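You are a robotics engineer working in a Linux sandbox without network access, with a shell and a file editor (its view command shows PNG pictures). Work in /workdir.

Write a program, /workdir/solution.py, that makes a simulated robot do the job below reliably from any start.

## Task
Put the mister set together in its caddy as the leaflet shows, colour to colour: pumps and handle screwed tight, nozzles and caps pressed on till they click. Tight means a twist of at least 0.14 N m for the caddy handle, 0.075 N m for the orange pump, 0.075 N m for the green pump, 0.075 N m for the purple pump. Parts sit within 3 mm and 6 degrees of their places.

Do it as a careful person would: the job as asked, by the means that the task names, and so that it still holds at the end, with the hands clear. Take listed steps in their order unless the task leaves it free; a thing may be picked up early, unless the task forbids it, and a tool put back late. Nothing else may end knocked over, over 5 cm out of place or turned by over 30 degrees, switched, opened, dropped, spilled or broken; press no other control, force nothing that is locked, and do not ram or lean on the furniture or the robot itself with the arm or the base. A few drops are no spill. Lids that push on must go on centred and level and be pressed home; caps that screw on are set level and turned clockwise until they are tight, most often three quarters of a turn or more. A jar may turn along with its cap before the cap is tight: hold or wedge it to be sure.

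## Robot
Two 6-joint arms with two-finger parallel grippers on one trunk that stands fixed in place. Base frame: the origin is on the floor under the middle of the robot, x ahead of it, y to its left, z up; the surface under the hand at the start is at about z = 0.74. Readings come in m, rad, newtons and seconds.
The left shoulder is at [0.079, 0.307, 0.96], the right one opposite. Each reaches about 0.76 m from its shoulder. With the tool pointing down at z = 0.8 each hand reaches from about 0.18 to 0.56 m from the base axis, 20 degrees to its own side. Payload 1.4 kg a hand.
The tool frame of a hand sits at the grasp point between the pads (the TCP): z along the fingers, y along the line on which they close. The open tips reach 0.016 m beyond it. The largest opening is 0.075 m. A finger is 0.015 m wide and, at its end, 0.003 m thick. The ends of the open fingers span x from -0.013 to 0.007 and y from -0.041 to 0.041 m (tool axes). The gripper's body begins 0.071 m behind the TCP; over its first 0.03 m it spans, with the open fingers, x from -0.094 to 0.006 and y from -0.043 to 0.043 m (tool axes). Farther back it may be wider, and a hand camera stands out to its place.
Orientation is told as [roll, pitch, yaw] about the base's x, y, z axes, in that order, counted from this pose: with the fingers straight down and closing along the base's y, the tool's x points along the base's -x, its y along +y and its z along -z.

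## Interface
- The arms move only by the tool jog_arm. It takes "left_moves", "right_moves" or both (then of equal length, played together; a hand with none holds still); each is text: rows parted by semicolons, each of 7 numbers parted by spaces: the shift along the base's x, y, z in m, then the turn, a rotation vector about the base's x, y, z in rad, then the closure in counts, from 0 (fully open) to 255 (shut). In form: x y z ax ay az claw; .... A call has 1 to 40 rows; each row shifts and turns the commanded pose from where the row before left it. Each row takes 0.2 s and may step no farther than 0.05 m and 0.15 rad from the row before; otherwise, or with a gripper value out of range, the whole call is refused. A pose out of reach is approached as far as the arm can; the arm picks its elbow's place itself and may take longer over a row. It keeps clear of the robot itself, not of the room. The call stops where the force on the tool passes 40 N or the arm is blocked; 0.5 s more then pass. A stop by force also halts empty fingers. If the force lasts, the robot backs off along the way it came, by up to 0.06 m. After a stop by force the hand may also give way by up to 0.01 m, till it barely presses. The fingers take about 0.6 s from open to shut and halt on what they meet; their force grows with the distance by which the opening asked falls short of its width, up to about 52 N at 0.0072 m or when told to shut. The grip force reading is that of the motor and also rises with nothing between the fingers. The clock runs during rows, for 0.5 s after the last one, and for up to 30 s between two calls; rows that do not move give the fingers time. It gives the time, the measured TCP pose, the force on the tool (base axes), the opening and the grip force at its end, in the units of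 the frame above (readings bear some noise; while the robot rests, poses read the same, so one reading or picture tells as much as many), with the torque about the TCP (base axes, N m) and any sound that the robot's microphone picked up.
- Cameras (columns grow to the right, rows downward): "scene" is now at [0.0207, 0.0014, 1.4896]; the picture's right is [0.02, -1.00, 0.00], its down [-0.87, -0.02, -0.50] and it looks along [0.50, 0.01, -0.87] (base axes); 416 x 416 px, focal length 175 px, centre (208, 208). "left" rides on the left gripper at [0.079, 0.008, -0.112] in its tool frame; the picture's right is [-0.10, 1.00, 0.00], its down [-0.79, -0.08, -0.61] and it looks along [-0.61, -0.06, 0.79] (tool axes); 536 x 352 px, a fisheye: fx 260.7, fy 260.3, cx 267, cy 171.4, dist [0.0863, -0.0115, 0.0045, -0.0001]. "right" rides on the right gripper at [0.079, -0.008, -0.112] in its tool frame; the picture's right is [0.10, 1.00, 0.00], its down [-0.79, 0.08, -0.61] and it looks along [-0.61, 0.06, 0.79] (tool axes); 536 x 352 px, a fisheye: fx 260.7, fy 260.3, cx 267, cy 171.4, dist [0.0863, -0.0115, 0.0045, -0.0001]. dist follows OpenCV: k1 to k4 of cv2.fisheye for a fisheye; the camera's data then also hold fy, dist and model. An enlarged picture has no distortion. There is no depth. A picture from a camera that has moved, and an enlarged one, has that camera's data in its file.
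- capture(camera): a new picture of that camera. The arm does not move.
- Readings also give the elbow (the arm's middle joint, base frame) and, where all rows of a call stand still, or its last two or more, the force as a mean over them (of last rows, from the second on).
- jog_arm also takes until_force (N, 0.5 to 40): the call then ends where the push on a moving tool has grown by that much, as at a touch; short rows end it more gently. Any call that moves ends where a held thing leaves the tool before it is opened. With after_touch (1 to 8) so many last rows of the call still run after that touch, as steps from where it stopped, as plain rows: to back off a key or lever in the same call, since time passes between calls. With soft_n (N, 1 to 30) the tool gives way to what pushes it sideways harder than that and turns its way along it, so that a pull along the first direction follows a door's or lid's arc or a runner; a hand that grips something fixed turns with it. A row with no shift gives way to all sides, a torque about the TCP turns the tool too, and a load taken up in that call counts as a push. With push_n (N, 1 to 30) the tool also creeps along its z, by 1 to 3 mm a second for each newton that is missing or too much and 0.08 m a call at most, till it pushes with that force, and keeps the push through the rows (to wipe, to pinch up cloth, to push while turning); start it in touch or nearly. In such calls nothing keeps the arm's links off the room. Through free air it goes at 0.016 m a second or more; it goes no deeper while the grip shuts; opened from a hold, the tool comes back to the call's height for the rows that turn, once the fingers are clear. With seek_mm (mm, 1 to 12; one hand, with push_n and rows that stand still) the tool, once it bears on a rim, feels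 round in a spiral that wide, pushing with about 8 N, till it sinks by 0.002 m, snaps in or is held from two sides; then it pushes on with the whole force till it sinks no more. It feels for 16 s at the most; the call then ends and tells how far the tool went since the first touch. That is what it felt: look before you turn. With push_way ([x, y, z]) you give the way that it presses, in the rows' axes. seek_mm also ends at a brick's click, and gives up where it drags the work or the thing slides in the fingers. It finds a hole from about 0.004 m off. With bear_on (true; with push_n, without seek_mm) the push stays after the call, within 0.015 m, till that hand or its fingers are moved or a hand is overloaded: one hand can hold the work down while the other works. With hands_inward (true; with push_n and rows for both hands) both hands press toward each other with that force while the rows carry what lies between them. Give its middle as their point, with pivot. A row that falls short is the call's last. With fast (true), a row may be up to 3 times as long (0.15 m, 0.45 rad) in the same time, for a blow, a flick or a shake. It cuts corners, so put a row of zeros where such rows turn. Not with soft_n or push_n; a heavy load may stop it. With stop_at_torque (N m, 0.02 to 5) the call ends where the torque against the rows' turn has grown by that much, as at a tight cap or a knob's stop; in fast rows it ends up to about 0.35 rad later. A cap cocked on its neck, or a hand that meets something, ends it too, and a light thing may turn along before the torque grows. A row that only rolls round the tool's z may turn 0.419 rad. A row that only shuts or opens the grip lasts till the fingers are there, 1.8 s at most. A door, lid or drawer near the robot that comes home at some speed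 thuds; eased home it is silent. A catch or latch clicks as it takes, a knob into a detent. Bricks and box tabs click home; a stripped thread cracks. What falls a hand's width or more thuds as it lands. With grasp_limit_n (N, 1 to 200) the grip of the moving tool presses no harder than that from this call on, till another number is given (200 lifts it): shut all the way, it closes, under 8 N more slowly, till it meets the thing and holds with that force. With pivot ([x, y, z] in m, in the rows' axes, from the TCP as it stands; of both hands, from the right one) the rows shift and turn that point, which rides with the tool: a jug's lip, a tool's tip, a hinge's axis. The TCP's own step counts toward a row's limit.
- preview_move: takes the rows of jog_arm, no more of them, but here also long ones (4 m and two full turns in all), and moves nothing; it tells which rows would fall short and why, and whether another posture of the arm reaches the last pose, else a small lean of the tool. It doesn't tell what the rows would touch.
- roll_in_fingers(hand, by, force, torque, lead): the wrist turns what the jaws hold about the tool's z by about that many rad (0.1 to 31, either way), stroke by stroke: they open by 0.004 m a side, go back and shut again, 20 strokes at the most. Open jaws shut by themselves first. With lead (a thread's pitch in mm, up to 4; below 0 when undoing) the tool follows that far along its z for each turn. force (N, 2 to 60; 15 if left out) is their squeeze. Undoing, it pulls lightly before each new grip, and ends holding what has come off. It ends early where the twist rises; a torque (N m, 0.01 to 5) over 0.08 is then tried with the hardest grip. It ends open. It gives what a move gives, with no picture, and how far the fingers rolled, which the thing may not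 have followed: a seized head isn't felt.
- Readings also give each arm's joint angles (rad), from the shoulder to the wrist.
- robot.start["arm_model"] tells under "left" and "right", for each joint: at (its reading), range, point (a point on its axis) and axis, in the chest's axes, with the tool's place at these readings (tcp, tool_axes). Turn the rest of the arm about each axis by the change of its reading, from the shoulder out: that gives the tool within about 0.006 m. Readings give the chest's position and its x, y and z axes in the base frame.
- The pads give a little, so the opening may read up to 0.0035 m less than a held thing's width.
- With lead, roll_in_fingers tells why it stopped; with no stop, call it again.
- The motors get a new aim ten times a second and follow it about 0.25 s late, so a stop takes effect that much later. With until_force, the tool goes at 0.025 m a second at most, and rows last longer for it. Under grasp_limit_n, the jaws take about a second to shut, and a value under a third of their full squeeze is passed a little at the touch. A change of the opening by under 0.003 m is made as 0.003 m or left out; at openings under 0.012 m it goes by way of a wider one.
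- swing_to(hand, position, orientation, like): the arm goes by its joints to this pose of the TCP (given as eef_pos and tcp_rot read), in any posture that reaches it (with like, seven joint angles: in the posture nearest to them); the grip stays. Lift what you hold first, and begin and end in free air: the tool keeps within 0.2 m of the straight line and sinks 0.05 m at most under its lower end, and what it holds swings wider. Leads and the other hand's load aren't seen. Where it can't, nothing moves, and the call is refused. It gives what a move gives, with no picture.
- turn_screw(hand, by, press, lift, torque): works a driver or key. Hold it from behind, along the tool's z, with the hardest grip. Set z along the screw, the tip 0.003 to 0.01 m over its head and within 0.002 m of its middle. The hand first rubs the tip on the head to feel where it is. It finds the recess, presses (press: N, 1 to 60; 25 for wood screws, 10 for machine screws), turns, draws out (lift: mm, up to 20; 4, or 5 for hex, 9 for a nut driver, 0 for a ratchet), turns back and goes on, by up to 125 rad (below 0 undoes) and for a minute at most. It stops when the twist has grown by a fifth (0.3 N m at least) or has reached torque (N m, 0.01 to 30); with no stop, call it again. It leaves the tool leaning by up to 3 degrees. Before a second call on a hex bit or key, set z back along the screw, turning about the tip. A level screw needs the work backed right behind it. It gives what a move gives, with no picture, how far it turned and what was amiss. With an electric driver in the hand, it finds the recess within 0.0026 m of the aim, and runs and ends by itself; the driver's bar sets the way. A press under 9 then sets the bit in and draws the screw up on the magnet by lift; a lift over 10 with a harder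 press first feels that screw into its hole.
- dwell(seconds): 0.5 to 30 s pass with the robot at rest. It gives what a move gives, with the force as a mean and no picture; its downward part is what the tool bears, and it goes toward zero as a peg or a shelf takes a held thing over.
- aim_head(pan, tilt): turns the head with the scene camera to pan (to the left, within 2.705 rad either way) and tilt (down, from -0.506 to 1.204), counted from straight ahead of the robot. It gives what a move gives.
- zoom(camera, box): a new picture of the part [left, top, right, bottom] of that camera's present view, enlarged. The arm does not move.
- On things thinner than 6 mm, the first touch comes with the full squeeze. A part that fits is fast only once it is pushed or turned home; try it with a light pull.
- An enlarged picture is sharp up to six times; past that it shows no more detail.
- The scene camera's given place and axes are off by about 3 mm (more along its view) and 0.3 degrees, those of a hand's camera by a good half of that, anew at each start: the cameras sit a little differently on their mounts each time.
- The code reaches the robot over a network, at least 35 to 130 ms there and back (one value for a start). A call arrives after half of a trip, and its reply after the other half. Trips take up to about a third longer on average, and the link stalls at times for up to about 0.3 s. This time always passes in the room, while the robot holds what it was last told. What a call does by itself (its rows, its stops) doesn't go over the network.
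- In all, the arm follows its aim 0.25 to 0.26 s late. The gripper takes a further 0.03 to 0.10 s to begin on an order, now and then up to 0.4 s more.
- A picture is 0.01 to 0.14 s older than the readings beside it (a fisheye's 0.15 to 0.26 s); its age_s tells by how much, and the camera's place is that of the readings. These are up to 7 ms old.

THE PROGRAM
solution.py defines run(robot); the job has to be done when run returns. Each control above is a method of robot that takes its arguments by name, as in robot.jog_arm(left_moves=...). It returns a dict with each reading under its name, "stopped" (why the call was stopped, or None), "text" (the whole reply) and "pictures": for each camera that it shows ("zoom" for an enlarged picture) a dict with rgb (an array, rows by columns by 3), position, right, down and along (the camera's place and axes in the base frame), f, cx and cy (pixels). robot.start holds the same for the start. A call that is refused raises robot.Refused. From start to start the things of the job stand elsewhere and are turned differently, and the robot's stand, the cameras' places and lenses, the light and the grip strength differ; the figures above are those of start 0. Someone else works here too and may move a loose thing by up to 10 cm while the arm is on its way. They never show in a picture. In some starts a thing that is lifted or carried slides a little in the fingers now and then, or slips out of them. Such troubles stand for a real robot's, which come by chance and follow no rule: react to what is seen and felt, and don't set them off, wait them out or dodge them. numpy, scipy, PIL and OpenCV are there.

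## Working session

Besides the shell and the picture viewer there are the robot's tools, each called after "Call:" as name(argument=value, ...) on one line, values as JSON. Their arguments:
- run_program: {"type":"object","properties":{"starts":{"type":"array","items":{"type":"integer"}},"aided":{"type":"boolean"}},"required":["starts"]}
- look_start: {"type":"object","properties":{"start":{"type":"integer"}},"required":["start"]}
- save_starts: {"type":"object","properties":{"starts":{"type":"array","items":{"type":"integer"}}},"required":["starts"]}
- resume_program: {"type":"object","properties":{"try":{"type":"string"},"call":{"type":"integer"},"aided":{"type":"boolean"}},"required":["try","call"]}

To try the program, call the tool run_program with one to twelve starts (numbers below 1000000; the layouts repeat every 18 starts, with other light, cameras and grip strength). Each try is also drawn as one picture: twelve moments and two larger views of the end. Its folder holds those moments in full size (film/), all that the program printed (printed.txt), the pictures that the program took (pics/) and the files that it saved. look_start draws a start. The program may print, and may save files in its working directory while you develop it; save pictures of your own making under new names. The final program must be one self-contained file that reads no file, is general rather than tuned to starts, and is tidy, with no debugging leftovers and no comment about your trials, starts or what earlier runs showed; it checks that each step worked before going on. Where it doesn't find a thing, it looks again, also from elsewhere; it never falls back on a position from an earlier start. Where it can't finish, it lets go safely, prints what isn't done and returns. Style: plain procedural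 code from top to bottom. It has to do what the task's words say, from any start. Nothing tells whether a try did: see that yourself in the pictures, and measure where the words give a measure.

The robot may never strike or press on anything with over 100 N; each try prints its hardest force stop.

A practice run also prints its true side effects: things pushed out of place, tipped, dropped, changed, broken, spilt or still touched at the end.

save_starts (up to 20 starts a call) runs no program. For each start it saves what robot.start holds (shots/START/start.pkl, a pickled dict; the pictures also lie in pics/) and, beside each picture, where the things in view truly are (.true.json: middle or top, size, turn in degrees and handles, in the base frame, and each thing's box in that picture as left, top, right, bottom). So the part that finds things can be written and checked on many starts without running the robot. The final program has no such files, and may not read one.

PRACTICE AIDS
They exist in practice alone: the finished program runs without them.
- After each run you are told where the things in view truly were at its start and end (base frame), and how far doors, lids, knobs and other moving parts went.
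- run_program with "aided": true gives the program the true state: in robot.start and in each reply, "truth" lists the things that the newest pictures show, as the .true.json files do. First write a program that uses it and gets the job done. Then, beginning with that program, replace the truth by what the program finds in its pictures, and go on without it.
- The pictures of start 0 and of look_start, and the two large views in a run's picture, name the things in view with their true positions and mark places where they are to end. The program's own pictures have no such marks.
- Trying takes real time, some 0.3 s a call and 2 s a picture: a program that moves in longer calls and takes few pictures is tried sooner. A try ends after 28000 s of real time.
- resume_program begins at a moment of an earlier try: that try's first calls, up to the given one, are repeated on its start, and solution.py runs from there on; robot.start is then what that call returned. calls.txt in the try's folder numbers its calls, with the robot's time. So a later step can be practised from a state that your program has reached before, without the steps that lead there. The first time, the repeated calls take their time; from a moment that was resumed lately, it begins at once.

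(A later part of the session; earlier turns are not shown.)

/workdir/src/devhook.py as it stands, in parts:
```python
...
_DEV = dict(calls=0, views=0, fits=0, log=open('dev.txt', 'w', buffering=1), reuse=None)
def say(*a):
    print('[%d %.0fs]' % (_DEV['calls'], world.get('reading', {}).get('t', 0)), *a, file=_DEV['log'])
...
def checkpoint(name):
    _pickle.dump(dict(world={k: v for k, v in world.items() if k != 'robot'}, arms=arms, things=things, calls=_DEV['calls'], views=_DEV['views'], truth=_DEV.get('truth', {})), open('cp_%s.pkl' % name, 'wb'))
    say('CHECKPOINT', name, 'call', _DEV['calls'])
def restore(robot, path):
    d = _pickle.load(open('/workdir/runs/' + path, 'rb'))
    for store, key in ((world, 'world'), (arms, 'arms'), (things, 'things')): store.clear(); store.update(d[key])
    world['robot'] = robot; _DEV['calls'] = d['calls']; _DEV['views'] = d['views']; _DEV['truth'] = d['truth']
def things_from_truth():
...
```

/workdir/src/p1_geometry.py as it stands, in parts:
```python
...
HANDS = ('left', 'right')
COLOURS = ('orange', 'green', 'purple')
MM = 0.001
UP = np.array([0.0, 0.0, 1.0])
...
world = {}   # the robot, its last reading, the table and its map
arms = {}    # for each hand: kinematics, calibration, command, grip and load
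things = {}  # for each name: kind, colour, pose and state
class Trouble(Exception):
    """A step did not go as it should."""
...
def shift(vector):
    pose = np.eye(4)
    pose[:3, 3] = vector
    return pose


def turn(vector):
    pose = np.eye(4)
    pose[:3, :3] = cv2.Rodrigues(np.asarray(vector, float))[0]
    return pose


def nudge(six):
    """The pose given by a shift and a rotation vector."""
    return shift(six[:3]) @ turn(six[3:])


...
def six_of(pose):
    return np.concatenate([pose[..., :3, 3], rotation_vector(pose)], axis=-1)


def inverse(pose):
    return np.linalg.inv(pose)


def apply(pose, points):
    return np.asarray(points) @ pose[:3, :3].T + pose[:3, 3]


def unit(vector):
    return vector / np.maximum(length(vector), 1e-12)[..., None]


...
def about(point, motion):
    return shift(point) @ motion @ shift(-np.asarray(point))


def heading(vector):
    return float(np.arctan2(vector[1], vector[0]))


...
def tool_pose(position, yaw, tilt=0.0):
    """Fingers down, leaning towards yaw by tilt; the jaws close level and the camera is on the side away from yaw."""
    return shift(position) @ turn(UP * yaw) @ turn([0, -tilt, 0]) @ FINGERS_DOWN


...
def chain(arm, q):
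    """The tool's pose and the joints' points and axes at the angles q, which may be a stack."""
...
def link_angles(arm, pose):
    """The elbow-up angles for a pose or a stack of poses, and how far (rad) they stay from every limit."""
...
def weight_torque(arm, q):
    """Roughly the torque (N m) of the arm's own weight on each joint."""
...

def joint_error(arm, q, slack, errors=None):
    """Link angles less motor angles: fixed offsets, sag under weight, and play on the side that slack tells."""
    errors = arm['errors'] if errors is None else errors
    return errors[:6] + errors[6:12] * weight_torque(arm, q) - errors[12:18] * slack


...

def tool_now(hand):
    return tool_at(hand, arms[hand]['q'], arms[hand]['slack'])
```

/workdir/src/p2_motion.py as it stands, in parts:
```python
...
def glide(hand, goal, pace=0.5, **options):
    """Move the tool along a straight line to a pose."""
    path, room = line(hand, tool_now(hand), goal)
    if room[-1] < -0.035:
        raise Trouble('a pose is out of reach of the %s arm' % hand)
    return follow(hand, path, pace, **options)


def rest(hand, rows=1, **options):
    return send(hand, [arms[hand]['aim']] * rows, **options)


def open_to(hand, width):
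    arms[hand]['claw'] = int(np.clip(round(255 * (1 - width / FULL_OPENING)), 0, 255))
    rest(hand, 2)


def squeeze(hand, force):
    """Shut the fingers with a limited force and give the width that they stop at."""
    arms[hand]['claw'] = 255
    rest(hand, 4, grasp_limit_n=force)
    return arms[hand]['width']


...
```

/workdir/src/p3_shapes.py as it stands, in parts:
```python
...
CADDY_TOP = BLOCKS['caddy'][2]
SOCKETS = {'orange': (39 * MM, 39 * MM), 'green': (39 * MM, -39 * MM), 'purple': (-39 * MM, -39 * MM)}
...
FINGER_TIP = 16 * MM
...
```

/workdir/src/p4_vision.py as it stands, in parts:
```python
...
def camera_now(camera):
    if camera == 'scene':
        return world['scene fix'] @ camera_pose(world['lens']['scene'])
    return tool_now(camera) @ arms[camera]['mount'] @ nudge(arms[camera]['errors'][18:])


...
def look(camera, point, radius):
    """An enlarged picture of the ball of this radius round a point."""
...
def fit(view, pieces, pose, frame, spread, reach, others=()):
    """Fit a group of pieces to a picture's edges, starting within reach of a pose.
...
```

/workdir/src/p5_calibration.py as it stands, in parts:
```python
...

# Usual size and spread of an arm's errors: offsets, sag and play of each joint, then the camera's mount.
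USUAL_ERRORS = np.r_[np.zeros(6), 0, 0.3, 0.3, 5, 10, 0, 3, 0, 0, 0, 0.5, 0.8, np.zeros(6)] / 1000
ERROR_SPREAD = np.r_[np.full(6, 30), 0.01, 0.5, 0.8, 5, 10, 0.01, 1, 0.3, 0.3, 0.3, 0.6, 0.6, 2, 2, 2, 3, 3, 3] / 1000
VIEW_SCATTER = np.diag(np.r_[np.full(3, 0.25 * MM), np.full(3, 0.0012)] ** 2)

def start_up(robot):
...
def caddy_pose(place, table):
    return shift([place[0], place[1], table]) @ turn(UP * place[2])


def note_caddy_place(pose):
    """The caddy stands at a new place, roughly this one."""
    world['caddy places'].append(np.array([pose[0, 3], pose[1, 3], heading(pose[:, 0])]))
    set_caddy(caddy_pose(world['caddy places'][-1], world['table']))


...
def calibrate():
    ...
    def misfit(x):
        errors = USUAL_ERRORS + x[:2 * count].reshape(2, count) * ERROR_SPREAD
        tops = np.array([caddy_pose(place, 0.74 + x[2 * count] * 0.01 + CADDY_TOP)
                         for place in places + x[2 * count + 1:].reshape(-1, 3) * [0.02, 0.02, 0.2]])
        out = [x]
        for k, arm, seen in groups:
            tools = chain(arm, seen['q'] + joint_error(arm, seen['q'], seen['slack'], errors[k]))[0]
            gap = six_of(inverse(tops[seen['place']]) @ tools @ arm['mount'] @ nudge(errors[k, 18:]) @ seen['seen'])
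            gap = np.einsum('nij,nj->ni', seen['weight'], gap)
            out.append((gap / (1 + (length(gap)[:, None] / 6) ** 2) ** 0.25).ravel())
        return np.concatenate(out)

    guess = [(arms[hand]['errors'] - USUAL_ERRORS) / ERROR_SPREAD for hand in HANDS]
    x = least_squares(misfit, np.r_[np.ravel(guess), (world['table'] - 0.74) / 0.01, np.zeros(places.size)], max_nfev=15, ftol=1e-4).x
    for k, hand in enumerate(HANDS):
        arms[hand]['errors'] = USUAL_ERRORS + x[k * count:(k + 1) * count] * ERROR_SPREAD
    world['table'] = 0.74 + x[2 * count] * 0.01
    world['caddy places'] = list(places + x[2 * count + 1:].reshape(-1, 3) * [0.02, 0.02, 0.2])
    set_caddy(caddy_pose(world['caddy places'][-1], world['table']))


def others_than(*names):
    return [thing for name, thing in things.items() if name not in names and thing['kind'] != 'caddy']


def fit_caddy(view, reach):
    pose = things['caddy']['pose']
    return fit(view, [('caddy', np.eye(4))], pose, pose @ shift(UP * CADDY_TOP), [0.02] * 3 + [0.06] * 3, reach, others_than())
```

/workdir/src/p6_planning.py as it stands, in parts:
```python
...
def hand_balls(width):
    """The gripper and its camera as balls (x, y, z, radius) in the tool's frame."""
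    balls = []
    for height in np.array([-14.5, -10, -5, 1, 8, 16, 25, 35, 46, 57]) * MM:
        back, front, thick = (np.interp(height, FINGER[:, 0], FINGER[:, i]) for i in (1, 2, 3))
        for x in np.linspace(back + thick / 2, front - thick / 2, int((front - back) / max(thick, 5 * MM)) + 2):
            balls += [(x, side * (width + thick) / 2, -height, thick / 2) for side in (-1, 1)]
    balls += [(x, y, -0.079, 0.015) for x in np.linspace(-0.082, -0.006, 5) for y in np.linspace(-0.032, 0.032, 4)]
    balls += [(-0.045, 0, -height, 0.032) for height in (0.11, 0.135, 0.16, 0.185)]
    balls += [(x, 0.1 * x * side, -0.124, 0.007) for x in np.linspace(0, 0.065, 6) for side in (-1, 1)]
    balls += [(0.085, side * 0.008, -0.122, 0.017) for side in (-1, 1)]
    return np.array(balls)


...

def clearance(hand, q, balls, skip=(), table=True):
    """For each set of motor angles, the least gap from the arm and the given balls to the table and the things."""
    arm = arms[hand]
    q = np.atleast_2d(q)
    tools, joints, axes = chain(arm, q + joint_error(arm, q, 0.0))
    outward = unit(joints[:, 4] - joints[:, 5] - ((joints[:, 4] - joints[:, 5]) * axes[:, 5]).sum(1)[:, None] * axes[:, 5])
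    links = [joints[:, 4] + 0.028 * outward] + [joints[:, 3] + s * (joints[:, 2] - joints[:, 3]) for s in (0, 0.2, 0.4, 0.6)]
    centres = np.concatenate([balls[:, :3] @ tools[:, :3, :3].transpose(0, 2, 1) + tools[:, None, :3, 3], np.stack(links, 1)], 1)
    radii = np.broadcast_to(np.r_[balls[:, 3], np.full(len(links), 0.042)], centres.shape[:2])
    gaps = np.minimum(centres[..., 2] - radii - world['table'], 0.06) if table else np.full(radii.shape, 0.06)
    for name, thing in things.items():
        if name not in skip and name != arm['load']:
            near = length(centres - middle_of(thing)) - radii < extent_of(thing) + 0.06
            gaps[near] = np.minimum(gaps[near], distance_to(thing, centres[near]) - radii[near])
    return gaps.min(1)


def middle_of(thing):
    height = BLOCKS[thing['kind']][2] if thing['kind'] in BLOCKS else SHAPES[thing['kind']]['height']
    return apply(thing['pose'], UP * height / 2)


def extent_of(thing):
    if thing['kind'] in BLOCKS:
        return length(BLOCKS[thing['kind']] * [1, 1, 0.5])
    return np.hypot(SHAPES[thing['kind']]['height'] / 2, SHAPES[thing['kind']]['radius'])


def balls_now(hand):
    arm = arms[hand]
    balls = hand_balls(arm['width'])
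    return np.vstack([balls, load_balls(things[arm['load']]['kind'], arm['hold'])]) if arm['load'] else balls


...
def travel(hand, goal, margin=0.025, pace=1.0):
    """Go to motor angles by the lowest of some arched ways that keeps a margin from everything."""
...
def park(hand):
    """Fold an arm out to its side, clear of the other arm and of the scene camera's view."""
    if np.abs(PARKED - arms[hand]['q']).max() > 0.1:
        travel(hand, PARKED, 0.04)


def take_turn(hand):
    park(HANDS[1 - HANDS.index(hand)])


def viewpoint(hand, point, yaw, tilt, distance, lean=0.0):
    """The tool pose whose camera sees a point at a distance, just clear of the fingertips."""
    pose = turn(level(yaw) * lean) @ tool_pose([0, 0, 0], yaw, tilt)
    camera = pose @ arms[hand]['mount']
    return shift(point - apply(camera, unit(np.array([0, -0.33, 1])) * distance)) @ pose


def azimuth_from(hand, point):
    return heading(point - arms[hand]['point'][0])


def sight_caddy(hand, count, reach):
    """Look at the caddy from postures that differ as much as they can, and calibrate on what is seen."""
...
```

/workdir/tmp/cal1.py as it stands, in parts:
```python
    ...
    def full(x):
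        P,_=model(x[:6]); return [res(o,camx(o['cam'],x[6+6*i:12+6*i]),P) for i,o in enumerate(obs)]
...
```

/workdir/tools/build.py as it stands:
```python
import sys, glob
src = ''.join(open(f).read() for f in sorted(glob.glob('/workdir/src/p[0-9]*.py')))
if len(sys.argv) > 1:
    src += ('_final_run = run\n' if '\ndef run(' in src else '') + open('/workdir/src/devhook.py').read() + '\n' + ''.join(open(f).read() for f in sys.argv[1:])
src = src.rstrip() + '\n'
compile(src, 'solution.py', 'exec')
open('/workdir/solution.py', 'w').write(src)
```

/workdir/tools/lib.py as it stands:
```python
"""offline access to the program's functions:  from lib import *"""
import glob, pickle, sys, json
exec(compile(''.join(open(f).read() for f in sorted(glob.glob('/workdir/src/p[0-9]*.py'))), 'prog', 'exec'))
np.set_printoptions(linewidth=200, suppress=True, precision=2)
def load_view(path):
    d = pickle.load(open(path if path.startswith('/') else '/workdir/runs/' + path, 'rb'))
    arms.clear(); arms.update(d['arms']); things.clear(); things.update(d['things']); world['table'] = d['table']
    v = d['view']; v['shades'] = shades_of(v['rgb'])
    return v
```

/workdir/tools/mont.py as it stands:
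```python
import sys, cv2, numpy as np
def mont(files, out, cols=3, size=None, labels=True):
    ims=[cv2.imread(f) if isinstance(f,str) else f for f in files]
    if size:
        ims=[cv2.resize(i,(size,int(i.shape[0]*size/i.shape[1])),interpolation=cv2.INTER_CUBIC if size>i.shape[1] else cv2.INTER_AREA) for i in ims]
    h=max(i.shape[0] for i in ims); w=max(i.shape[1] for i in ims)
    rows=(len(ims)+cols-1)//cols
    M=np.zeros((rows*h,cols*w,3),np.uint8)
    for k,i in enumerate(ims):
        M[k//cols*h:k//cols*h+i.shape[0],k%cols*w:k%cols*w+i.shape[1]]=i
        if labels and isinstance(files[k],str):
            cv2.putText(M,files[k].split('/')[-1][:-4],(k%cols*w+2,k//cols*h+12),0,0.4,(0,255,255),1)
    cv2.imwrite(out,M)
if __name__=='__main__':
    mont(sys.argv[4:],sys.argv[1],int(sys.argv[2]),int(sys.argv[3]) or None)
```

```bash
cd /workdir && cat > tmp/c4.py <<'E'
import sys; sys.path.insert(0,'/workdir/tools')
from lib import *
D=[]
for r in ('009_start10','010_start0','010_start13','010_start17'):
    d=pickle.load(open('runs/%s/cp_end.pkl'%r,'rb')); t=d['truth']['bamboo caddy']
    for h in HANDS:
        own=[s for s in d['world']['sightings'] if s['hand']==h]
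        D.append((r[4:]+h[0],d['arms'][h],{k:np.array([s[k] for s in own]) for k in own[0]},caddy_pose([*t['centre'][:2],np.radians(t['yaw']+180)],.74+CADDY_TOP)))
def chain2(a,q,L):
    pose=np.broadcast_to(np.eye(4),q.shape[:-1]+(4,4))
    for i,tw in enumerate(a['twist']):
        ang=(q[...,i]-a['at'][i])[...,None,None]
        pose=pose@about(a['point'][i],nudge(L[i]))@(np.eye(4)+np.sin(ang)*tw+(1-np.cos(ang))*(tw@tw))
    return pose@a['tool']
def solve(tag,Ls,spread=ERROR_SPREAD,ts=(.0004,.0004,1e-5,1e-6,1e-6,.005),show=False):
    costs=[];G=[]; idx=np.nonzero(Ls.ravel())[0]
    for name,a,seen,top0 in D:
        def gaps(x):
            e=USUAL_ERRORS+x[:24]*spread; L=np.zeros(36); L[idx]=x[30:]*Ls.ravel()[idx]
            top=top0@nudge(x[24:30]*ts)
            return six_of(inverse(top)@chain2(a,seen['q']+joint_error(a,seen['q'],seen['slack'],e),L.reshape(6,6))@a['mount']@nudge(e[18:])@seen['seen'])
        f=lambda x: np.r_[x,np.einsum('nij,nj->ni',seen['weight'],gaps(x)).ravel()]
        s=least_squares(f,np.zeros(30+len(idx))); G.append(gaps(s.x)*1000); costs.append(2*s.cost)
        e=(USUAL_ERRORS+s.x[:24]*spread)*1000
        if show: print('  ',name,e[:6].round(0),e[7:11].round(1),e[12:18].round(1),e[18:].round(1),(s.x[30:]*Ls.ravel()[idx]*1000).round(1))
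    print(tag,np.round(costs),np.sqrt((np.vstack(G)**2).mean(0)))
Z=np.zeros((6,6))
solve('plain free',Z,ts=(.02,.02,.01,1e-6,1e-6,.2))
solve('plain',Z,show=True)
L=Z.copy(); L[0,3:5]=.02; solve('basetilt',L,show=True)
L[0,:3]=.005; solve('base6',L,show=True)
L=Z.copy(); L[:,3:]=.005; solve('all rot',L)
L=Z.copy(); L[:,:3]=.002; solve('all shift',L)
L=Z.copy(); L[:,:3]=.002; L[:,3:]=.005; solve('all',L)
E
python3 tmp/c4.py
```

```text
plain free [ 83.  45.  66.  45.  61.  48.  46. 134.] [0.27 0.27 0.42 4.2  4.55 1.63]
   start10l [-24.   8. -10.  22. -22.  26.] [-0.1  0.6 13.4 -2. ] [ 2.6  0.1 -0.4  0.6  0.2  0.8] [ 0.1 -1.8  4.2 -1.4 -0.2 -0.5] []
   start10r [ 20. -17.  20. -39.  40. -16.] [ 0.6  0.3  3.6 11.6] [ 2.5 -0.   0.1  0.3  0.5  0.9] [-1.5  1.5 -3.6 -0.7 -1.1 -0.5] []
   start0l [-17. -19.  18. -18. -39.  29.] [ 1.2  0.1 -0.7 16.4] [2.6 0.1 0.2 0.2 0.7 0.8] [-2.2 -2.1 -2.3 -4.4  1.4  1.5] []
   start0r [ -1. -17.  16. -22. -13. -34.] [0.8 0.2 1.6 9.7] [2.2 0.  0.3 0.2 0.4 0.7] [ 0.3 -1.8 -2.  -1.3 -0.3 -0.7] []
   start13l [ 14.  -9.   8. -14.  42. -10.] [ 0.4  0.6  9.  -8. ] [ 2.6  0.3 -0.3  0.4  0.2  0.9] [-2.7 -1.1 -1.7 -0.4  0.3  1.3] []
   start13r [  5. -16.  13. -35. -14. -37.] [ 1.   0.5 -0.3 22. ] [ 2.7  0.  -0.2 -0.3  0.8  0.2] [-1.4  0.1  0.8 -1.8 -0.9 -0.6] []
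   start17l [-3. 10. -7. 15. 32. 56.] [-0.7  0.2 10.3 -6.5] [ 2.8 -0.   0.   0.2  0.9  1.1] [-2.2 -1.7  0.6  3.6  0.2  0.2] []
   start17r [-18.  12.  10.   0. -24. -75.] [-0.2 -0.6  7.1  5.2] [2.4 0.4 0.7 0.2 0.6 1.2] [-0.4  1.6  0.1  0.4 -1.7 -2.2] []
plain [112.  72. 167.  68.  78. 119.  86. 153.] [0.33 0.31 0.42 4.57 5.68 1.87]
   start10l [-22.  17.  -9.  21. -25.  33.] [-0.2  0.3 14.7  3.3] [ 2.5  0.3 -0.3  0.3  0.2  0.6] [ 0.2 -1.6  4.2 -0.6 -0.1 -0.5] [  5.6 -11.1]
   start10r [ 21.  -8.  19. -39.  38.  -8.] [ 0.6  0.3  4.7 18.4] [2.4 0.1 0.1 0.1 0.6 0.9] [-1.6  1.3 -3.4 -0.8 -1.5 -0.7] [  0.7 -13.3]
   start0l [-15.  -9.  18. -19. -42.  41.] [ 1.   0.2 -0.3 27.8] [ 2.7 -0.   0.2 -0.   0.9  0.8] [-1.8 -1.9 -1.9 -3.2  1.2  1. ] [  5.  -14.6]
   start0r [ -0.  -9.  13. -22. -16. -25.] [ 0.9  0.4  2.4 14.7] [2.2 0.2 0.  0.  0.7 0.5] [ 0.1 -1.8 -2.  -1.2 -0.4 -0.7] [ -3.7 -11.6]
   start13l [ 15.   8.   6. -15.  40.  -3.] [0.2 0.6 9.4 7.7] [ 2.7  0.3 -0.2  0.3  0.5  1. ] [-2.3 -0.9 -1.3  0.4 -0.3  0.6] [ -0.3 -16.5]
   start13r [  6. -16.  15. -35. -17. -27.] [ 1.1  0.2 -0.5 20.1] [ 2.6  0.  -0.1 -0.3  0.8  0.2] [-1.4  0.2  0.7 -1.7 -1.4 -0.9] [-7.  -8.6]
   start17l [-2. 16. -8. 15. 31. 59.] [-0.7  0.2 10.8  0.2] [2.7 0.1 0.  0.1 1.1 1. ] [-1.9 -1.7  0.8  3.8 -0.5 -0.5] [ 1.3 -7.3]
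   start17r [-16.  20.   6.   1. -30. -58.] [-0.1 -0.2  7.4 12.1] [ 2.3  0.4 -0.   0.   0.7  1. ] [-0.8  1.6  0.4  1.7 -2.  -2. ] [ -4.  -20.3]
basetilt [70. 40. 99. 37. 49. 79. 73. 30.] [0.28 0.27 0.29 2.91 3.45 1.33]
   start10l [ -3.  -1.   1.  23. -25.  38.] [ 0.8  0.4 13.9  8.3] [ 2.4  0.2 -0.1  0.2  0.   0.6] [ 0.1 -0.1  2.6 -0.6  0.7  0. ] [  7.5   4.   -3.2   5.  -12.7]
   start10r [  7.   1.  10. -38.  38. -11.] [ 0.3  0.3  7.4 12.8] [ 2.5  0.1 -0.1  0.2  0.6  1. ] [-1.6  1.1 -3.1 -0.4 -1.1 -0.4] [ -7.    2.2  -0.1   1.2 -12.7]
   start0l [-13.   9.   3. -22. -42.  37.] [ 0.2  0.3  4.1 13.5] [ 2.7  0.1 -0.1  0.1  0.8  0.9] [-1.4 -1.8 -0.8 -0.4  0.2  0.1] [ -4.6   4.9   0.4   4.  -13.5]
   start0r [ -4.   4.   4. -22. -16. -25.] [ 0.5  0.3  4.9 10.5] [2.3 0.3 0.  0.  0.7 0.8] [ 0.2 -1.6 -1.5  0.5 -0.7 -0.8] [ -3.9  -0.2  -0.4  -2.3 -14.3]
   start13l [ 10.  -3.  14. -13.  40.  -4.] [ 0.9  0.7  7.6 13.2] [ 2.5  0.2 -0.2  0.3  0.7  1. ] [-2.4 -0.2 -2.2 -0.1  0.3  1.1] [  1.9  -3.4  -1.8  -1.5 -18.4]
   start13r [ -2.   0.  -2. -33. -17. -27.] [ 0.6  0.2  4.5 12.6] [ 2.5  0.1 -0.2  0.1  0.8  0.7] [-1.3  0.6  1.4  1.1 -1.5 -1.1] [ -6.6  -1.1  -1.7  -3.3 -10.9]
   start17l [13. -1.  1. 17. 30. 63.] [ 0.4  0.4 10.8  7. ] [2.6 0.1 0.  0.1 1.  0.8] [-1.7 -0.5 -0.6  3.1 -0.7 -0.8] [ 6.5  2.1 -2.3  1.1 -8. ]
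   start17r [-16.  11.  12.   2. -30. -59.] [ 0.2 -0.1  5.5 14.5] [ 2.2  0.3 -0.1  0.1  0.7  0.9] [-0.8  1.9 -0.1  0.9 -1.8 -1.9] [  1.2   2.   -0.8  -4.6 -19.5]
base6 [39. 23. 21. 15. 34. 19. 33. 22.] [0.21 0.21 0.27 1.66 1.58 0.95]
all rot [64. 38. 85. 37. 46. 67. 68. 38.] [0.26 0.23 0.28 2.45 3.2  1.27]
all shift [60. 37. 31. 29. 51. 30. 40. 57.] [0.24 0.22 0.28 2.11 2.49 2.07]
all [37. 23. 22. 19. 31. 22. 34. 28.] [0.18 0.17 0.23 1.83 1.62 1.05]
```

```bash
cd /workdir && python3 - <<'E'
p='/workdir/src/p1_geometry.py'; s=open(p).read()
a=s.index("def joint_error("); b=s.index("def tool_now(")
s=s[:a]+'''def joint_error(arm, q, slack, errors):
    """Link angles less motor angles: fixed offsets, sag under weight, and play on the side that slack tells."""
    return errors[:6] + errors[6:12] * weight_torque(arm, q) - errors[12:18] * slack


def base_error(arm, errors):
    return about(arm['point'][0], nudge(errors[24:30]))


def motor_angles(hand, pose):
    """The motor angles that truly bring the tool to a pose, and their room to the limits."""
    arm = arms[hand]
    q, room = link_angles(arm, inverse(base_error(arm, arm['errors'])) @ pose)
    motor = q - joint_error(arm, q, 0.0, arm['errors'])
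    return motor, np.minimum(room, np.minimum(motor - arm['range'][:, 0], arm['range'][:, 1] - motor).min(-1))


def tool_at(hand, q, slack=0.0, errors=None):
    """Where the tool truly is at these motor angles."""
    arm = arms[hand]
    errors = arm['errors'] if errors is None else errors
    return base_error(arm, errors) @ chain(arm, q + joint_error(arm, q, slack, errors))[0]


'''+s[b:]
open(p,'w').write(s)
p='/workdir/src/p4_vision.py'; s=open(p).read()
s=s.replace("['errors'][18:])","['errors'][18:24])")
open(p,'w').write(s)
p='/workdir/src/p5_calibration.py'; s=open(p).read()
a=s.index("# Usual size"); b=s.index("VIEW_SCATTER =")
s=s[:a]+'''# Usual size and spread of an arm's errors, in mm and mrad.
USUAL_ERRORS, ERROR_SPREAD = np.array([
    [(0, 12), (0, 10), (0, 10), (0, 30), (0, 30), (0, 40)],                 # offset of each joint
    [(0, 0.01), (0.5, 0.3), (0.3, 0.3), (7, 3), (11, 5), (0, 0.01)],        # sag for each N m
    [(2.5, 0.3), (0.2, 0.2), (0, 0.2), (0.2, 0.2), (0.7, 0.3), (0.9, 0.3)],  # play
    [(0, 1.6), (0, 1.6), (0, 1.8), (0, 2.5), (0, 2.5), (0, 2.5)],           # the camera's mount
    [(0, 5), (0, 4), (0, 2), (0, 4), (-14, 5), (0, 0.01)],                  # the arm's base
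]).reshape(-1, 2).T / 1000
'''+s[b:]
s=s.replace("""            tools = chain(arm, seen['q'] + joint_error(arm, seen['q'], seen['slack'], errors[k]))[0]
""","""            tools = tool_at(HANDS[k], seen['q'], seen['slack'], errors[k])
""").replace("errors[k, 18:])","errors[k, 18:24])").replace("x[2 * count] * 0.01","x[2 * count] * 0.003").replace("(world['table'] - 0.74) / 0.01","(world['table'] - 0.74) / 0.003")
open(p,'w').write(s)
p='/workdir/src/p6_planning.py'; s=open(p).read()
s=s.replace("    tools, joints, axes = chain(arm, q + joint_error(arm, q, 0.0))\n","    tools, (_, joints, axes) = tool_at(hand, q), chain(arm, q)\n")
s=s.replace("    return np.array(balls)\n","    balls = np.array(balls)\n    balls[:, 3] += 0.03 * (FINGER_TIP - balls[:, 2])\n    return balls\n")
s=s.replace('''def clearance(hand, q, balls, skip=(), table=True):
    """For each set of motor angles, the least gap from the arm and the given balls to the table and the things."""''','''def clearance(hand, q, balls, skip=(), floor=0.0):
    """For each set of motor angles, the least gap from the arm and the balls to the things and to a floor at the table."""''')
s=s.replace("np.minimum(centres[..., 2] - radii - world['table'], 0.06) if table else np.full(radii.shape, 0.06)","np.minimum(centres[..., 2] - radii - world['table'] - floor, 0.06)")
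open(p,'w').write(s)
E
cat > src/p7_handling.py <<'E'
# ---------------------------------------------------------------- picking and placing

# For each kind: the height at which the pads take it, its width there and the squeeze (N).
GRIPS = {'bottle': (47 * MM, 36 * MM, 18), 'funnel': (37 * MM, 36 * MM, 15), 'pump': (66 * MM, 27 * MM, 20),
         'nozzle': (11 * MM, 14.4 * MM, 20), 'cap': (19 * MM, 27 * MM, 15), 'handle': (131 * MM, 27.6 * MM, 30)}
LEANS = np.radians(np.arange(-170, 181, 10))
YAWS = np.radians(np.arange(-180, 180, 12))
STAND_OFF = 50 * MM


def hold_for(kind, lean, depth=10 * MM):
    """A part's pose in the tool's frame, with its axis crossing the pads and the fingers leaning against it."""
    return shift([-4 * MM, 0, depth]) @ inverse(tool_pose(UP * GRIPS[kind][0], 0, lean))


def is_lying(pose):
    return abs(pose[2, 2]) < 0.8


def spins_of(pose):
    """The equal poses of a round part that let the jaws close level: all round if it stands, two if it lies."""
    if not is_lying(pose):
        return np.array([pose @ turn(UP * yaw) for yaw in YAWS])
    rise = heading(pose[2, :2])
    return np.array([pose @ turn(UP * yaw) for yaw in (rise, rise + np.pi)])


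def strain_of(hand, tools, width, skip, back, load=None):
    """How awkward it is to come to each of these tool poses along its way back; infinite where it cannot be done."""
    cost = np.full(len(tools), np.inf)
    ways = np.array([tools] * 3)
    ways[..., :3, 3] += np.array([0, 0.4, 1])[:, None, None] * back
    q, room = motor_angles(hand, ways)
    usable = (room.min(0) > 0.03) & (tools[:, 2, 2] < -0.3)
    if usable.any():
        balls = hand_balls(width) if load is None else np.vstack([hand_balls(width), load])
        gap = clearance(hand, q[:, usable].reshape(-1, 6), balls, skip, -3 * MM).reshape(3, -1).min(0)
        lowest = (hand_balls(width)[:, :3] @ tools[usable, 2, :3].T - hand_balls(width)[:, 3:]).min(0) + tools[usable, 2, 3]
        cost[usable] = np.where((gap > 0.5 * MM) & (lowest > world['table'] + 0.5 * MM),
                                (np.maximum(12 * MM - gap, 0) / (4 * MM)) ** 2
                                + (np.maximum(0.2 - room.min(0)[usable], 0) / 0.08) ** 2
                                + (np.arccos(-tools[usable, 2, 2]) / 0.5) ** 2 + 0.3 * q[0, usable, 5] ** 2, np.inf)
    return cost


def best_grasp(hand, name, lean):
    """The easiest way to take a part with the fingers at this lean: cost, tool pose and opening."""
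    thing = things[name]
    best = (np.inf, None, None)
    for extra, depth, price in ((20 * MM, 10 * MM, 0), (10 * MM, 10 * MM, 2), (10 * MM, 13 * MM, 4)):
        if best[0] > price + 3:
            tools = spins_of(thing['pose']) @ inverse(hold_for(thing['kind'], lean, depth))
            width = GRIPS[thing['kind']][1] + extra
            cost = price + strain_of(hand, tools, width, [name], -STAND_OFF * tools[:, :3, 2])
            if cost.min() < best[0]:
                best = (cost.min(), tools[np.argmin(cost)], width)
    return best


def best_spin(hand, name, hold, poses, rise, skip=()):
    """The easiest of several poses at which to set a held part down: cost and pose."""
    cost = strain_of(hand, poses @ inverse(hold), GRIPS[things[name]['kind']][1] + 8 * MM, [name, *skip], UP * rise)
    return cost.min(), poses[np.argmin(cost)]


def refit(view, name, reach):
    """Fit a part that rests on something to a picture, and keep its new pose if the picture bears it out."""
    thing = things[name]
    frame = shift(middle_of(thing)) @ turn(UP * heading(thing['pose'][:, 2]))
    spread = [reach, reach, 1 * MM] + ([0, 0.05, 0.3] if is_lying(thing['pose']) else [0.003, 0.003, 0])
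    pose, share, _ = fit(view, [(thing['kind'], np.eye(4))], thing['pose'], frame, spread, reach, others_than(name))
    if share > 0.5:
        thing['pose'] = pose
    return share


def look_at(hand, name, reach):
    return look(hand, middle_of(things[name]), extent_of(things[name]) + reach)


def refit_load(hand, view, spread=2 * MM):
    """Fit the held part's pose in the fingers to a picture."""
    arm = arms[hand]
    thing, tool = things[arm['load']], tool_now(hand)
    pose, share, _ = fit(view, [(thing['kind'], np.eye(4))], thing['pose'], tool @ shift([-4 * MM, 0, 10 * MM]),
                         [spread, 1.5 * MM, spread, 0.015, 20 * spread, 0.015], 1.5 * spread)
    if share > 0.5:
        arm['hold'], thing['pose'] = inverse(tool) @ pose, pose
    return share


def pick(hand, name, tool, width):
    """Look at a part from close by, take it and lift it."""
    arm, thing = arms[hand], things[name]
    take_turn(hand)
    open_to(hand, width)
    travel(hand, motor_angles(hand, tool @ shift(-UP * STAND_OFF))[0])
    rest(hand)
    before = thing['pose']
    if refit(look_at(hand, name, 15 * MM), name, 12 * MM) < 0.5:
        raise Trouble('the %s is not where it was' % name)
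    tool = thing['pose'] @ inverse(before) @ tool
    glide(hand, tool @ shift(-UP * 25 * MM))
    glide(hand, tool, 0.3)
    squeeze(hand, GRIPS[thing['kind']][2])
    hold = inverse(tool_now(hand)) @ thing['pose']
    off_centre = apply(hold, UP * GRIPS[thing['kind']][0])[1]
    arm.update(load=name, hold=shift([0, -off_centre, 0]) @ hold)
    thing['state'] = 'held'
    glide(hand, shift(UP * 40 * MM) @ tool_now(hand), 0.4)
    rest(hand)
    return refit_load(hand, look_at(hand, name, 5 * MM))


def let_go(hand, state):
    arm = arms[hand]
    things[arm['load']]['state'], arm['load'] = state, None
    open_to(hand, arm['width'] + 10 * MM)


def back_off(hand):
    tool = tool_now(hand)
    glide(hand, shift(unit(UP - tool[:3, 2]) * 45 * MM) @ tool, 0.5)


E
cat > exp/common.py <<'E'
def aided_start(robot, n=8):
    start_up(robot)
    _DEV['truth'] = {t['name']: t for t in robot.start['truth']}
    for h in HANDS: park(h)
    robot.capture(camera='scene')
    things_from_truth(); say(list(things))
    note_caddy_place(things['caddy']['pose'])
    for h in HANDS[::-1]:
        sight_caddy(h, n, 0.035)
        say(h, (arms[h]['errors'] * 1000).reshape(5, 6), world['table'] * 1000, world['caddy places'][-1] * 1000)
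    checkpoint('cal')
def plan(name, target, rise, skip=(), hands=HANDS):
    best = (np.inf,)
    for h in hands:
        for lean in LEANS:
            c, tool, width = best_grasp(h, name, lean)
            if c < best[0]:
                c2, pose = best_spin(h, name, hold_for(things[name]['kind'], lean), spins_of(target), rise, skip)
                if c + c2 < best[0]: best = (c + c2, h, lean, tool, width)
    say('plan', name, best[:3])
    return best
def state(tag, h):
    r = world['reading']; a = arms[h]
    s = ''
    if a['load']:
        p = inverse(things['caddy']['pose']) @ things[a['load']]['pose']; s = 'foot %s axis %s' % (p[:3, 3] * 1000, p[:2, 2] * 57.3)
    say(tag, s, 'w %.1f' % (a['width'] * 1000), 'F', np.array(r[h + '_ft_force']), 'M', np.array(r[h + '_moment']), 'lag', ((a['aim'] - a['q']) * 1000).round(0))
def tr(name):
    t = _DEV['truth'].get(name); say('   truth', name, t and {k: v for k, v in t.items() if k not in ('name', 'box', 'size')})
E
cat > exp/e3.py <<'E'
def experiment(robot):
    aided_start(robot)
    for c in COLOURS:
        name = c + ' bottle'
        target = things['caddy']['pose'] @ shift([*SOCKETS[c], 6 * MM])
        _, h, lean, tool, width = plan(name, target, 30 * MM)
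        pick(h, name, tool, width); state('picked', h)
        _, pose = best_spin(h, name, arms[h]['hold'], spins_of(target), 30 * MM)
        goal = pose @ inverse(arms[h]['hold'])
        travel(h, motor_angles(h, shift(UP * 50 * MM) @ goal)[0], pace=.7)
        glide(h, shift(UP * 25 * MM) @ goal, .3); rest(h); state('hover', h)
        v = look(h, apply(target, UP * .04), .1); refit_load(h, v); fit_caddy(v, .004)
        for z in (15, 8, 4, 0, -4, -8, -12):
            glide(h, shift(UP * z * MM) @ goal, .2); state('z%d' % z, h)
        glide(h, tool_now(h), .2)
        let_go(h, 'set'); back_off(h); rest(h)
        refit(look_at(h, name, .01), name, .004); tr(name)
        checkpoint(c)
E
python3 tools/build.py exp/common.py exp/e3.py
```

```text
(no output)
```

Call:
run_program(starts=[0], aided=true)

```text
start 0: the program ran to its end; ended at 153 s after 84 calls; force stops 0; side effects: none; picture: runs/011_start0/film.png
truly, at the start (base frame, m): bamboo caddy middle [0.485, -0.008, 0.76], turned -175.0 degrees; orange bottle middle [0.542, 0.135, 0.782], turned 167.0 degrees; green bottle middle [0.446, 0.251, 0.782], turned 158.0 degrees; purple bottle middle [0.431, 0.403, 0.782], turned -9.0 degrees; refill funnel middle [0.461, -0.332, 0.813], turned -158.0 degrees; caddy handle middle [0.313, 0.251, 0.812], turned -164.0 degrees; orange pump middle [0.52, -0.453, 0.753], turned -14.0 degrees; orange nozzle middle [0.391, -0.151, 0.747], turned -151.0 degrees; orange cap middle [0.365, 0.131, 0.754], turned -11.0 degrees; green pump middle [0.373, -0.296, 0.752], turned -130.0 degrees; green nozzle middle [0.346, 0.044, 0.747], turned 33.0 degrees; green cap middle [0.353, 0.189, 0.754], turned -174.0 degrees; purple pump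 middle [0.563, -0.38, 0.753], turned -179.0 degrees; purple nozzle middle [0.534, -0.159, 0.747], turned 21.0 degrees; purple cap middle [0.288, 0.333, 0.754], turned 92.0 degrees; soap box middle [0.415, 0.485, 0.748], turned -84.0 degrees
truly, at the end (base frame, m): bamboo caddy middle [0.485, -0.008, 0.76], turned -175.0 degrees; orange bottle middle [0.521, 0.033, 0.791], turned 148.0 degrees; green bottle middle [0.446, 0.251, 0.782], turned 158.0 degrees; purple bottle middle [0.431, 0.403, 0.782], turned -9.0 degrees; refill funnel middle [0.461, -0.332, 0.813], turned -158.0 degrees; caddy handle middle [0.313, 0.251, 0.812], turned -164.0 degrees; orange pump middle [0.52, -0.453, 0.753], turned -14.0 degrees; orange nozzle middle [0.391, -0.151, 0.747], turned -151.0 degrees; orange cap middle [0.365, 0.131, 0.754], turned -11.0 degrees; green pump middle [0.373, -0.296, 0.752], turned -130.0 degrees; green nozzle middle [0.346, 0.044, 0.747], turned 33.0 degrees; green cap middle [0.353, 0.189, 0.754], turned -174.0 degrees; purple pump middle [0.563, -0.38, 0.753], turned -179.0 degrees; purple nozzle middle [0.534, -0.159, 0.747], turned 21.0 degrees; purple cap middle [0.288, 0.333, 0.754], turned 92.0 degrees; soap box middle [0.415, 0.485, 0.748], turned -84.0 degrees
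truly, parts that move: pink mailer right front ear turns from 90 (shut) to 0 (open) degrees: -0 at the start, -0 to -0 on the way, -0 at the end
Traceback (most recent call last):
  File "solution.py", line 1016, in run
    experiment(_Counting(robot))
    ~~~~~~~~~~^^^^^^^^^^^^^^^^^^
  File "solution.py", line 1057, in experiment
    pick(h, name, tool, width); state('picked', h)
    ~~~~^^^^^^^^^^^^^^^^^^^^^^
  File "solution.py", line 938, in pick
    raise Trouble('the %s is not where it was' % name)
<run_path>.Trouble: the green bottle is not where it was
```

```bash
cd /workdir && r=$(ls -d runs/* | tail -1); echo $r; tail -n +10 $r/dev.txt | cut -c1-220
```

```text
runs/011_start0
[28 57s] right [[  0.27   4.67   4.94 -24.77 -16.57 -24.69]
 [ -0.     0.6    0.32   5.61  11.4   -0.  ]
 [  2.62   0.22  -0.05   0.21   0.67   0.95]
 [  0.16  -1.45  -1.66   0.5   -0.87  -0.82]
 [ -0.01  -0.    -0.03  -2.1  -15.37   0.  ]] 740.0774095585592 [487.87  -5.91  92.38]
[33 70s]   fit v9 left ['caddy'] share 0.83 n 209 d [ 3.97 -5.71 11.91] [ 2.86 -1.12 -2.8 ] sd [0.19 0.12 0.39]
[36 78s]   fit v10 left ['caddy'] share 0.83 n 236 d [-1.38  3.99 -1.58] [0.24 0.15 0.14] sd [0.19 0.18 0.52]
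[39 86s]   fit v11 left ['caddy'] share 0.81 n 244 d [ 0.1   0.15 -0.63] [ 0.04 -0.02  0.16] sd [0.14 0.21 0.38]
[42 93s]   fit v12 left ['caddy'] share 0.80 n 269 d [0.95 0.01 0.93] [-0.37 -0.09 -0.01] sd [0.5  0.2  0.43]
[45 99s]   fit v13 left ['caddy'] share 0.84 n 266 d [-0.58 -0.13 -0.39] [-0.06  0.13  0.03] sd [0.13 0.27 0.42]
[48 104s]   fit v14 left ['caddy'] share 0.80 n 264 d [ 0.09  0.27 -0.06] [-0.08 -0.06 -0.09] sd [0.19 0.11 0.35]
[51 111s]   fit v15 left ['caddy'] share 0.76 n 269 d [0.37 0.33 0.63] [-0.09 -0.11 -0.01] sd [0.2  0.62 0.5 ]
[54 117s]   fit v16 left ['caddy'] share 0.79 n 269 d [-0.34 -0.19  0.56] [ 0.03  0.05 -0.01] sd [0.43 0.3  0.41]
[54 117s] left [[ -9.76   8.7    1.2  -21.24 -41.84  38.  ]
 [ -0.     0.46   0.27   5.78  12.99  -0.  ]
 [  2.46   0.26   0.02   0.18   0.75   0.91]
 [ -1.29  -1.78  -0.79  -0.43   0.19   0.43]
 [  0.7    2.55  -0.02   2.48 -15.11   0.  ]] 740.1630258739544 [489.37 -11.79  84.75]
[54 117s] CHECKPOINT cal call 54
[54 117s] plan orange bottle (np.float64(0.9777861442842052), 'left', np.float64(0.3490658503988659))
[58 122s]   fit v17 left ['bottle'] share 0.54 n 179 d [ 5.5  -2.72 -1.1 ] [ 0.02 -0.05  0.  ] sd [0.29 0.09 0.28]
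[64 130s]   fit v18 left ['bottle'] share 0.56 n 178 d [ 0.78  0.04 -0.72] [-0.02 -0.87  0.01] sd [0.3  0.07 0.38]
[64 130s] picked foot [ 67.93 138.91  34.63] axis [-0.49  0.14] w 35.5 F [-1.   0.6 -1.7] M [ 0.02 -0.04 -0.01] lag [  2. -17. -16.   9.   2.   2.]
[67 135s] hover foot [37.48 41.19 30.24] axis [ 0.46 -0.3 ] w 35.5 F [0.  0.3 0.2] M [0.04 0.02 0.01] lag [  5.  11.  13. -16.   4.  -6.]
[68 135s]   fit v19 left ['bottle'] share 0.65 n 92 d [ 0.7   0.11 -0.76] [-0.   -0.42 -0.  ] sd [0.5  0.1  0.61]
[68 135s]   fit v19 left ['caddy'] share 0.77 n 175 d [-0.36  0.18 -0.08] [-0.01  0.03  0.05] sd [0.16 0.25 0.36]
[69 137s] z15 foot [38.7  39.9  21.87] axis [-0.2   0.32] w 35.5 F [-0.3  0.5  1. ] M [0.03 0.04 0.01] lag [  0.  12.  14. -13.  -3.  -3.]
[70 138s] z8 foot [38.97 40.34 13.23] axis [-0.36  0.4 ] w 35.5 F [-2.7  1.1  1.5] M [ 0.01  0.06 -0.01] lag [ 4. 15.  1. -1.  8.  3.]
[71 139s] z4 foot [40.15 38.97 12.18] axis [-0.61  0.48] w 35.5 F [-0.3  0.4  0.4] M [ 0.01  0.01 -0.03] lag [  5.  16. -12.  -4.   5.   2.]
[72 140s] z0 foot [40.03 39.03  9.12] axis [-0.49  0.49] w 35.5 F [ 1.2 -0.7  2.3] M [0.05 0.02 0.  ] lag [ -1.  15.  14. -11.  -4.  -4.]
[73 140s] z-4 foot [39.84 38.87  8.44] axis [-0.56  0.37] w 35.5 F [ 1.1 -0.9  5.3] M [-0.05  0.03  0.  ] lag [  4.  19.  20. -21.   4.  -3.]
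[74 142s] z-8 foot [39.75 38.73  8.48] axis [-0.5  0.5] w 35.5 F [ 1.4 -1.7  5.4] M [0.01 0.01 0.03] lag [ -0.  24.  25. -31.  -4.  -1.]
[75 143s] z-12 foot [39.89 38.61  8.07] axis [-0.58  0.48] w 35.5 F [ 0.9 -1.   7.4] M [-0.03 -0.03  0.02] lag [  4.  30.  29. -40.   5.  -2.]
[80 148s]   fit v20 left ['bottle'] share 0.52 n 200 d [0.52 0.43 0.54] [-0.05  0.02  0.  ] sd [0.34 0.06 0.28]
[80 148s]    truth orange bottle {'centre': [0.521, 0.033, 0.791], 'yaw': 148.0, 'tilt': 0, 'foot_top_z': [0.749, 0.833]}
[80 148s] CHECKPOINT orange call 80
[80 148s] plan green bottle (np.float64(2.225943586840715), 'left', np.float64(0.5235987755982988))
[84 153s]   fit v21 left ['bottle'] share 0.50 n 183 d [ 5.74 -4.52 -1.37] [ 0.   -0.05  0.  ] sd [0.29 0.17 0.23]
[84 153s] Traceback (most recent call last):
  File "solution.py", line 1016, in run
    experiment(_Counting(robot))
    ~~~~~~~~~~^^^^^^^^^^^^^^^^^^
  File "solution.py", line 1057, in experiment
    pick(h, name, tool, width); state('picked', h)
    ~~~~^^^^^^^^^^^^^^^^^^^^^^
  File "solution.py", line 938, in pick
    raise Trouble('the %s is not where it was' % name)
<run_path>.Trouble: the green bottle is not where it was

[84 153s] END cpu 7
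[84 153s] CHECKPOINT end call 84
```

```bash
cd /workdir && python3 tools/mont.py tmp/m.png 3 536 runs/011_start0/v/01[789].jpg
```

```text
(no output)
```

View /workdir/tmp/m.png

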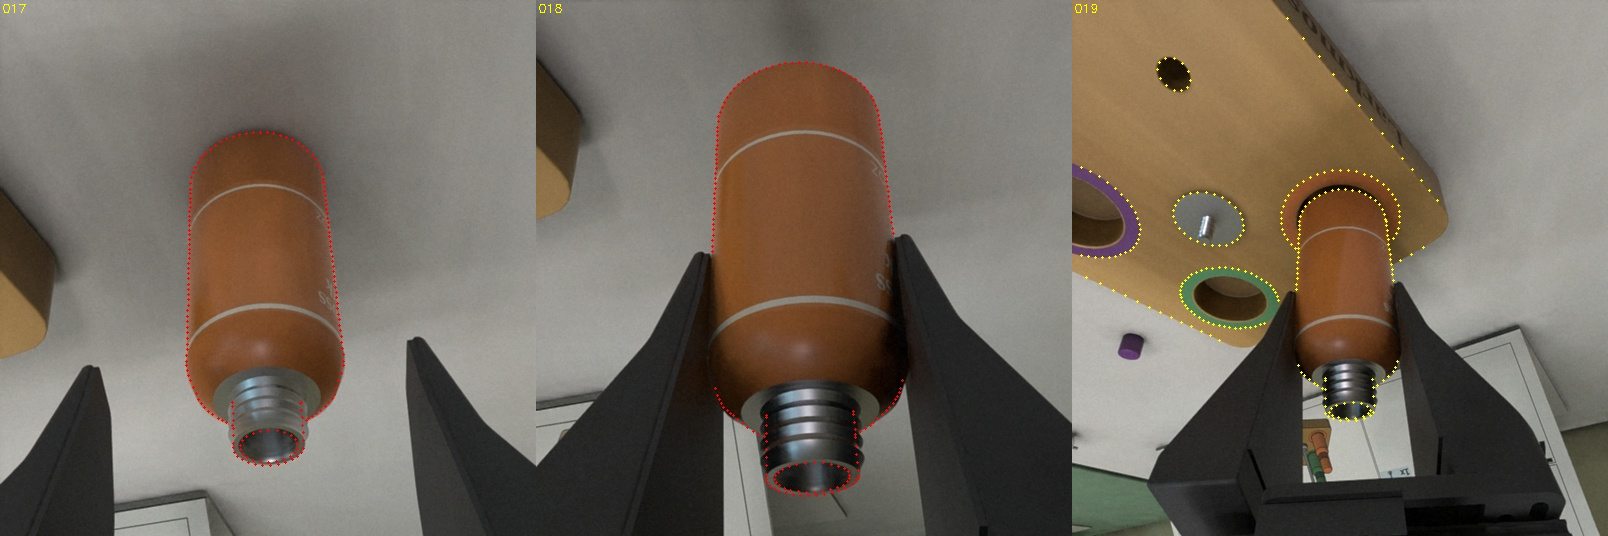

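```bash
cd /workdir && cat >> exp/common.py <<'E'
def truth_to_arm():
    t = _DEV['truth']['bamboo caddy']
    M = things['caddy']['pose'] @ inverse(caddy_pose([*t['centre'][:2], np.radians(t['yaw'] + 180)], .74))
    M = shift(things['caddy']['pose'][:3, 3] - [*t['centre'][:2], .74])
    for n, th in things.items():
        if n != 'caddy' and th['state'] == 'loose':
            if th['kind'] == 'pump':
                t = _DEV['truth'][n]; th['pose'] = shift(t['centre']) @ turn(UP * np.radians(t['yaw'])) @ turn([0, np.radians(t['tilt']), 0]) @ shift(-UP * .0435)
            th['pose'] = M @ th['pose']
def view_from(h, point, yaw, tilt, dist, radius):
    for dt in (0, -.1, -.2, .1, .2, -.3, .3):
        q, room = motor_angles(h, viewpoint(h, point, azimuth_from(h, point) + yaw, tilt + dt, dist))
        if room > .05 and clearance(h, q, balls_now(h))[0] > .012:
            travel(h, q); rest(h)
            return look(h, point, radius)
    say('no view', point, yaw, tilt)
E
cat > exp/e4.py <<'E'
def experiment(robot):
    restore(robot, '011_start0/cp_cal.pkl'); truth_to_arm()
    for h, names in (('left', ['green bottle', 'orange cap', 'handle', 'green nozzle']), ('right', ['orange nozzle', 'green pump', 'orange pump', 'funnel'])):
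        take_turn(h); open_to(h, .075)
        for n in names:
            for yaw, tilt in ((0, 0), (0, .7), (.9, .6), (-.9, .6)):
                v = view_from(h, middle_of(things[n]), yaw, tilt, .2 + extent_of(things[n]) * .5, extent_of(things[n]) + .012)
                if v: say(n); refit(v, n, .01)
E
python3 tools/build.py exp/common.py exp/e4.py
```

```text
(no output)
```

Call:
resume_program(try="011_start0", call=54, aided=true)

```text
start 0: the program ran to its end; ended at 157 s after 30 calls; force stops 0; side effects: none; picture: runs/012_start0/film.png
truly, at the start (base frame, m): bamboo caddy middle [0.485, -0.008, 0.76], turned -175.0 degrees; orange bottle middle [0.542, 0.135, 0.782], turned 167.0 degrees; green bottle middle [0.446, 0.251, 0.782], turned 158.0 degrees; purple bottle middle [0.431, 0.403, 0.782], turned -9.0 degrees; refill funnel middle [0.461, -0.332, 0.813], turned -158.0 degrees; caddy handle middle [0.313, 0.251, 0.812], turned -164.0 degrees; orange pump middle [0.52, -0.453, 0.753], turned -14.0 degrees; orange nozzle middle [0.391, -0.151, 0.747], turned -151.0 degrees; orange cap middle [0.365, 0.131, 0.754], turned -11.0 degrees; green pump middle [0.373, -0.296, 0.752], turned -130.0 degrees; green nozzle middle [0.346, 0.044, 0.747], turned 33.0 degrees; green cap middle [0.353, 0.189, 0.754], turned -174.0 degrees; purple pump middle [0.563, -0.38, 0.753], turned -179.0 degrees; purple nozzle middle [0.534, -0.159, 0.747], turned 21.0 degrees; purple cap middle [0.288, 0.333, 0.754], turned 92.0 degrees; soap box middle [0.415, 0.485, 0.748], turned -84.0 degrees
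truly, at the end (base frame, m): bamboo caddy middle [0.485, -0.008, 0.76], turned -175.0 degrees; orange bottle middle [0.542, 0.135, 0.782], turned 167.0 degrees; green bottle middle [0.446, 0.251, 0.782], turned 158.0 degrees; purple bottle middle [0.431, 0.403, 0.782], turned -9.0 degrees; refill funnel middle [0.461, -0.332, 0.813], turned -158.0 degrees; caddy handle middle [0.313, 0.251, 0.812], turned -164.0 degrees; orange pump middle [0.52, -0.453, 0.753], turned -14.0 degrees; orange nozzle middle [0.391, -0.151, 0.747], turned -151.0 degrees; orange cap middle [0.365, 0.131, 0.754], turned -11.0 degrees; green pump middle [0.373, -0.296, 0.752], turned -130.0 degrees; green nozzle middle [0.346, 0.044, 0.747], turned 33.0 degrees; green cap middle [0.353, 0.189, 0.754], turned -174.0 degrees; purple pump middle [0.563, -0.38, 0.753], turned -179.0 degrees; purple nozzle middle [0.534, -0.159, 0.747], turned 21.0 degrees; purple cap middle [0.288, 0.333, 0.754], turned 92.0 degrees; soap box middle [0.415, 0.485, 0.748], turned -84.0 degrees
truly, parts that move: pink mailer right front ear turns from 90 (shut) to 0 (open) degrees: -0 at the start, -0 to -0 on the way, -0 at the end
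 experiment
    v = view_from(h, middle_of(things[n]), yaw, tilt, .2 + extent_of(things[n]) * .5, extent_of(things[n]) + .012)
  File "solution.py", line 1064, in view_from
    travel(h, q); rest(h)
    ~~~~~~^^^^^^
  File "solution.py", line 785, in travel
    return follow(hand, best[1], pace)
  File "solution.py", line 296, in follow
    reading = send(hand, points + arm['band'] * way - arm['bias'] + extra)
  File "solution.py", line 276, in send
    raise Stopped('the %s arm stopped: %s' % (hand, reading['stopped'] or 'out of reach'))
<run_path>.Stopped: the left arm stopped: out of reach
```

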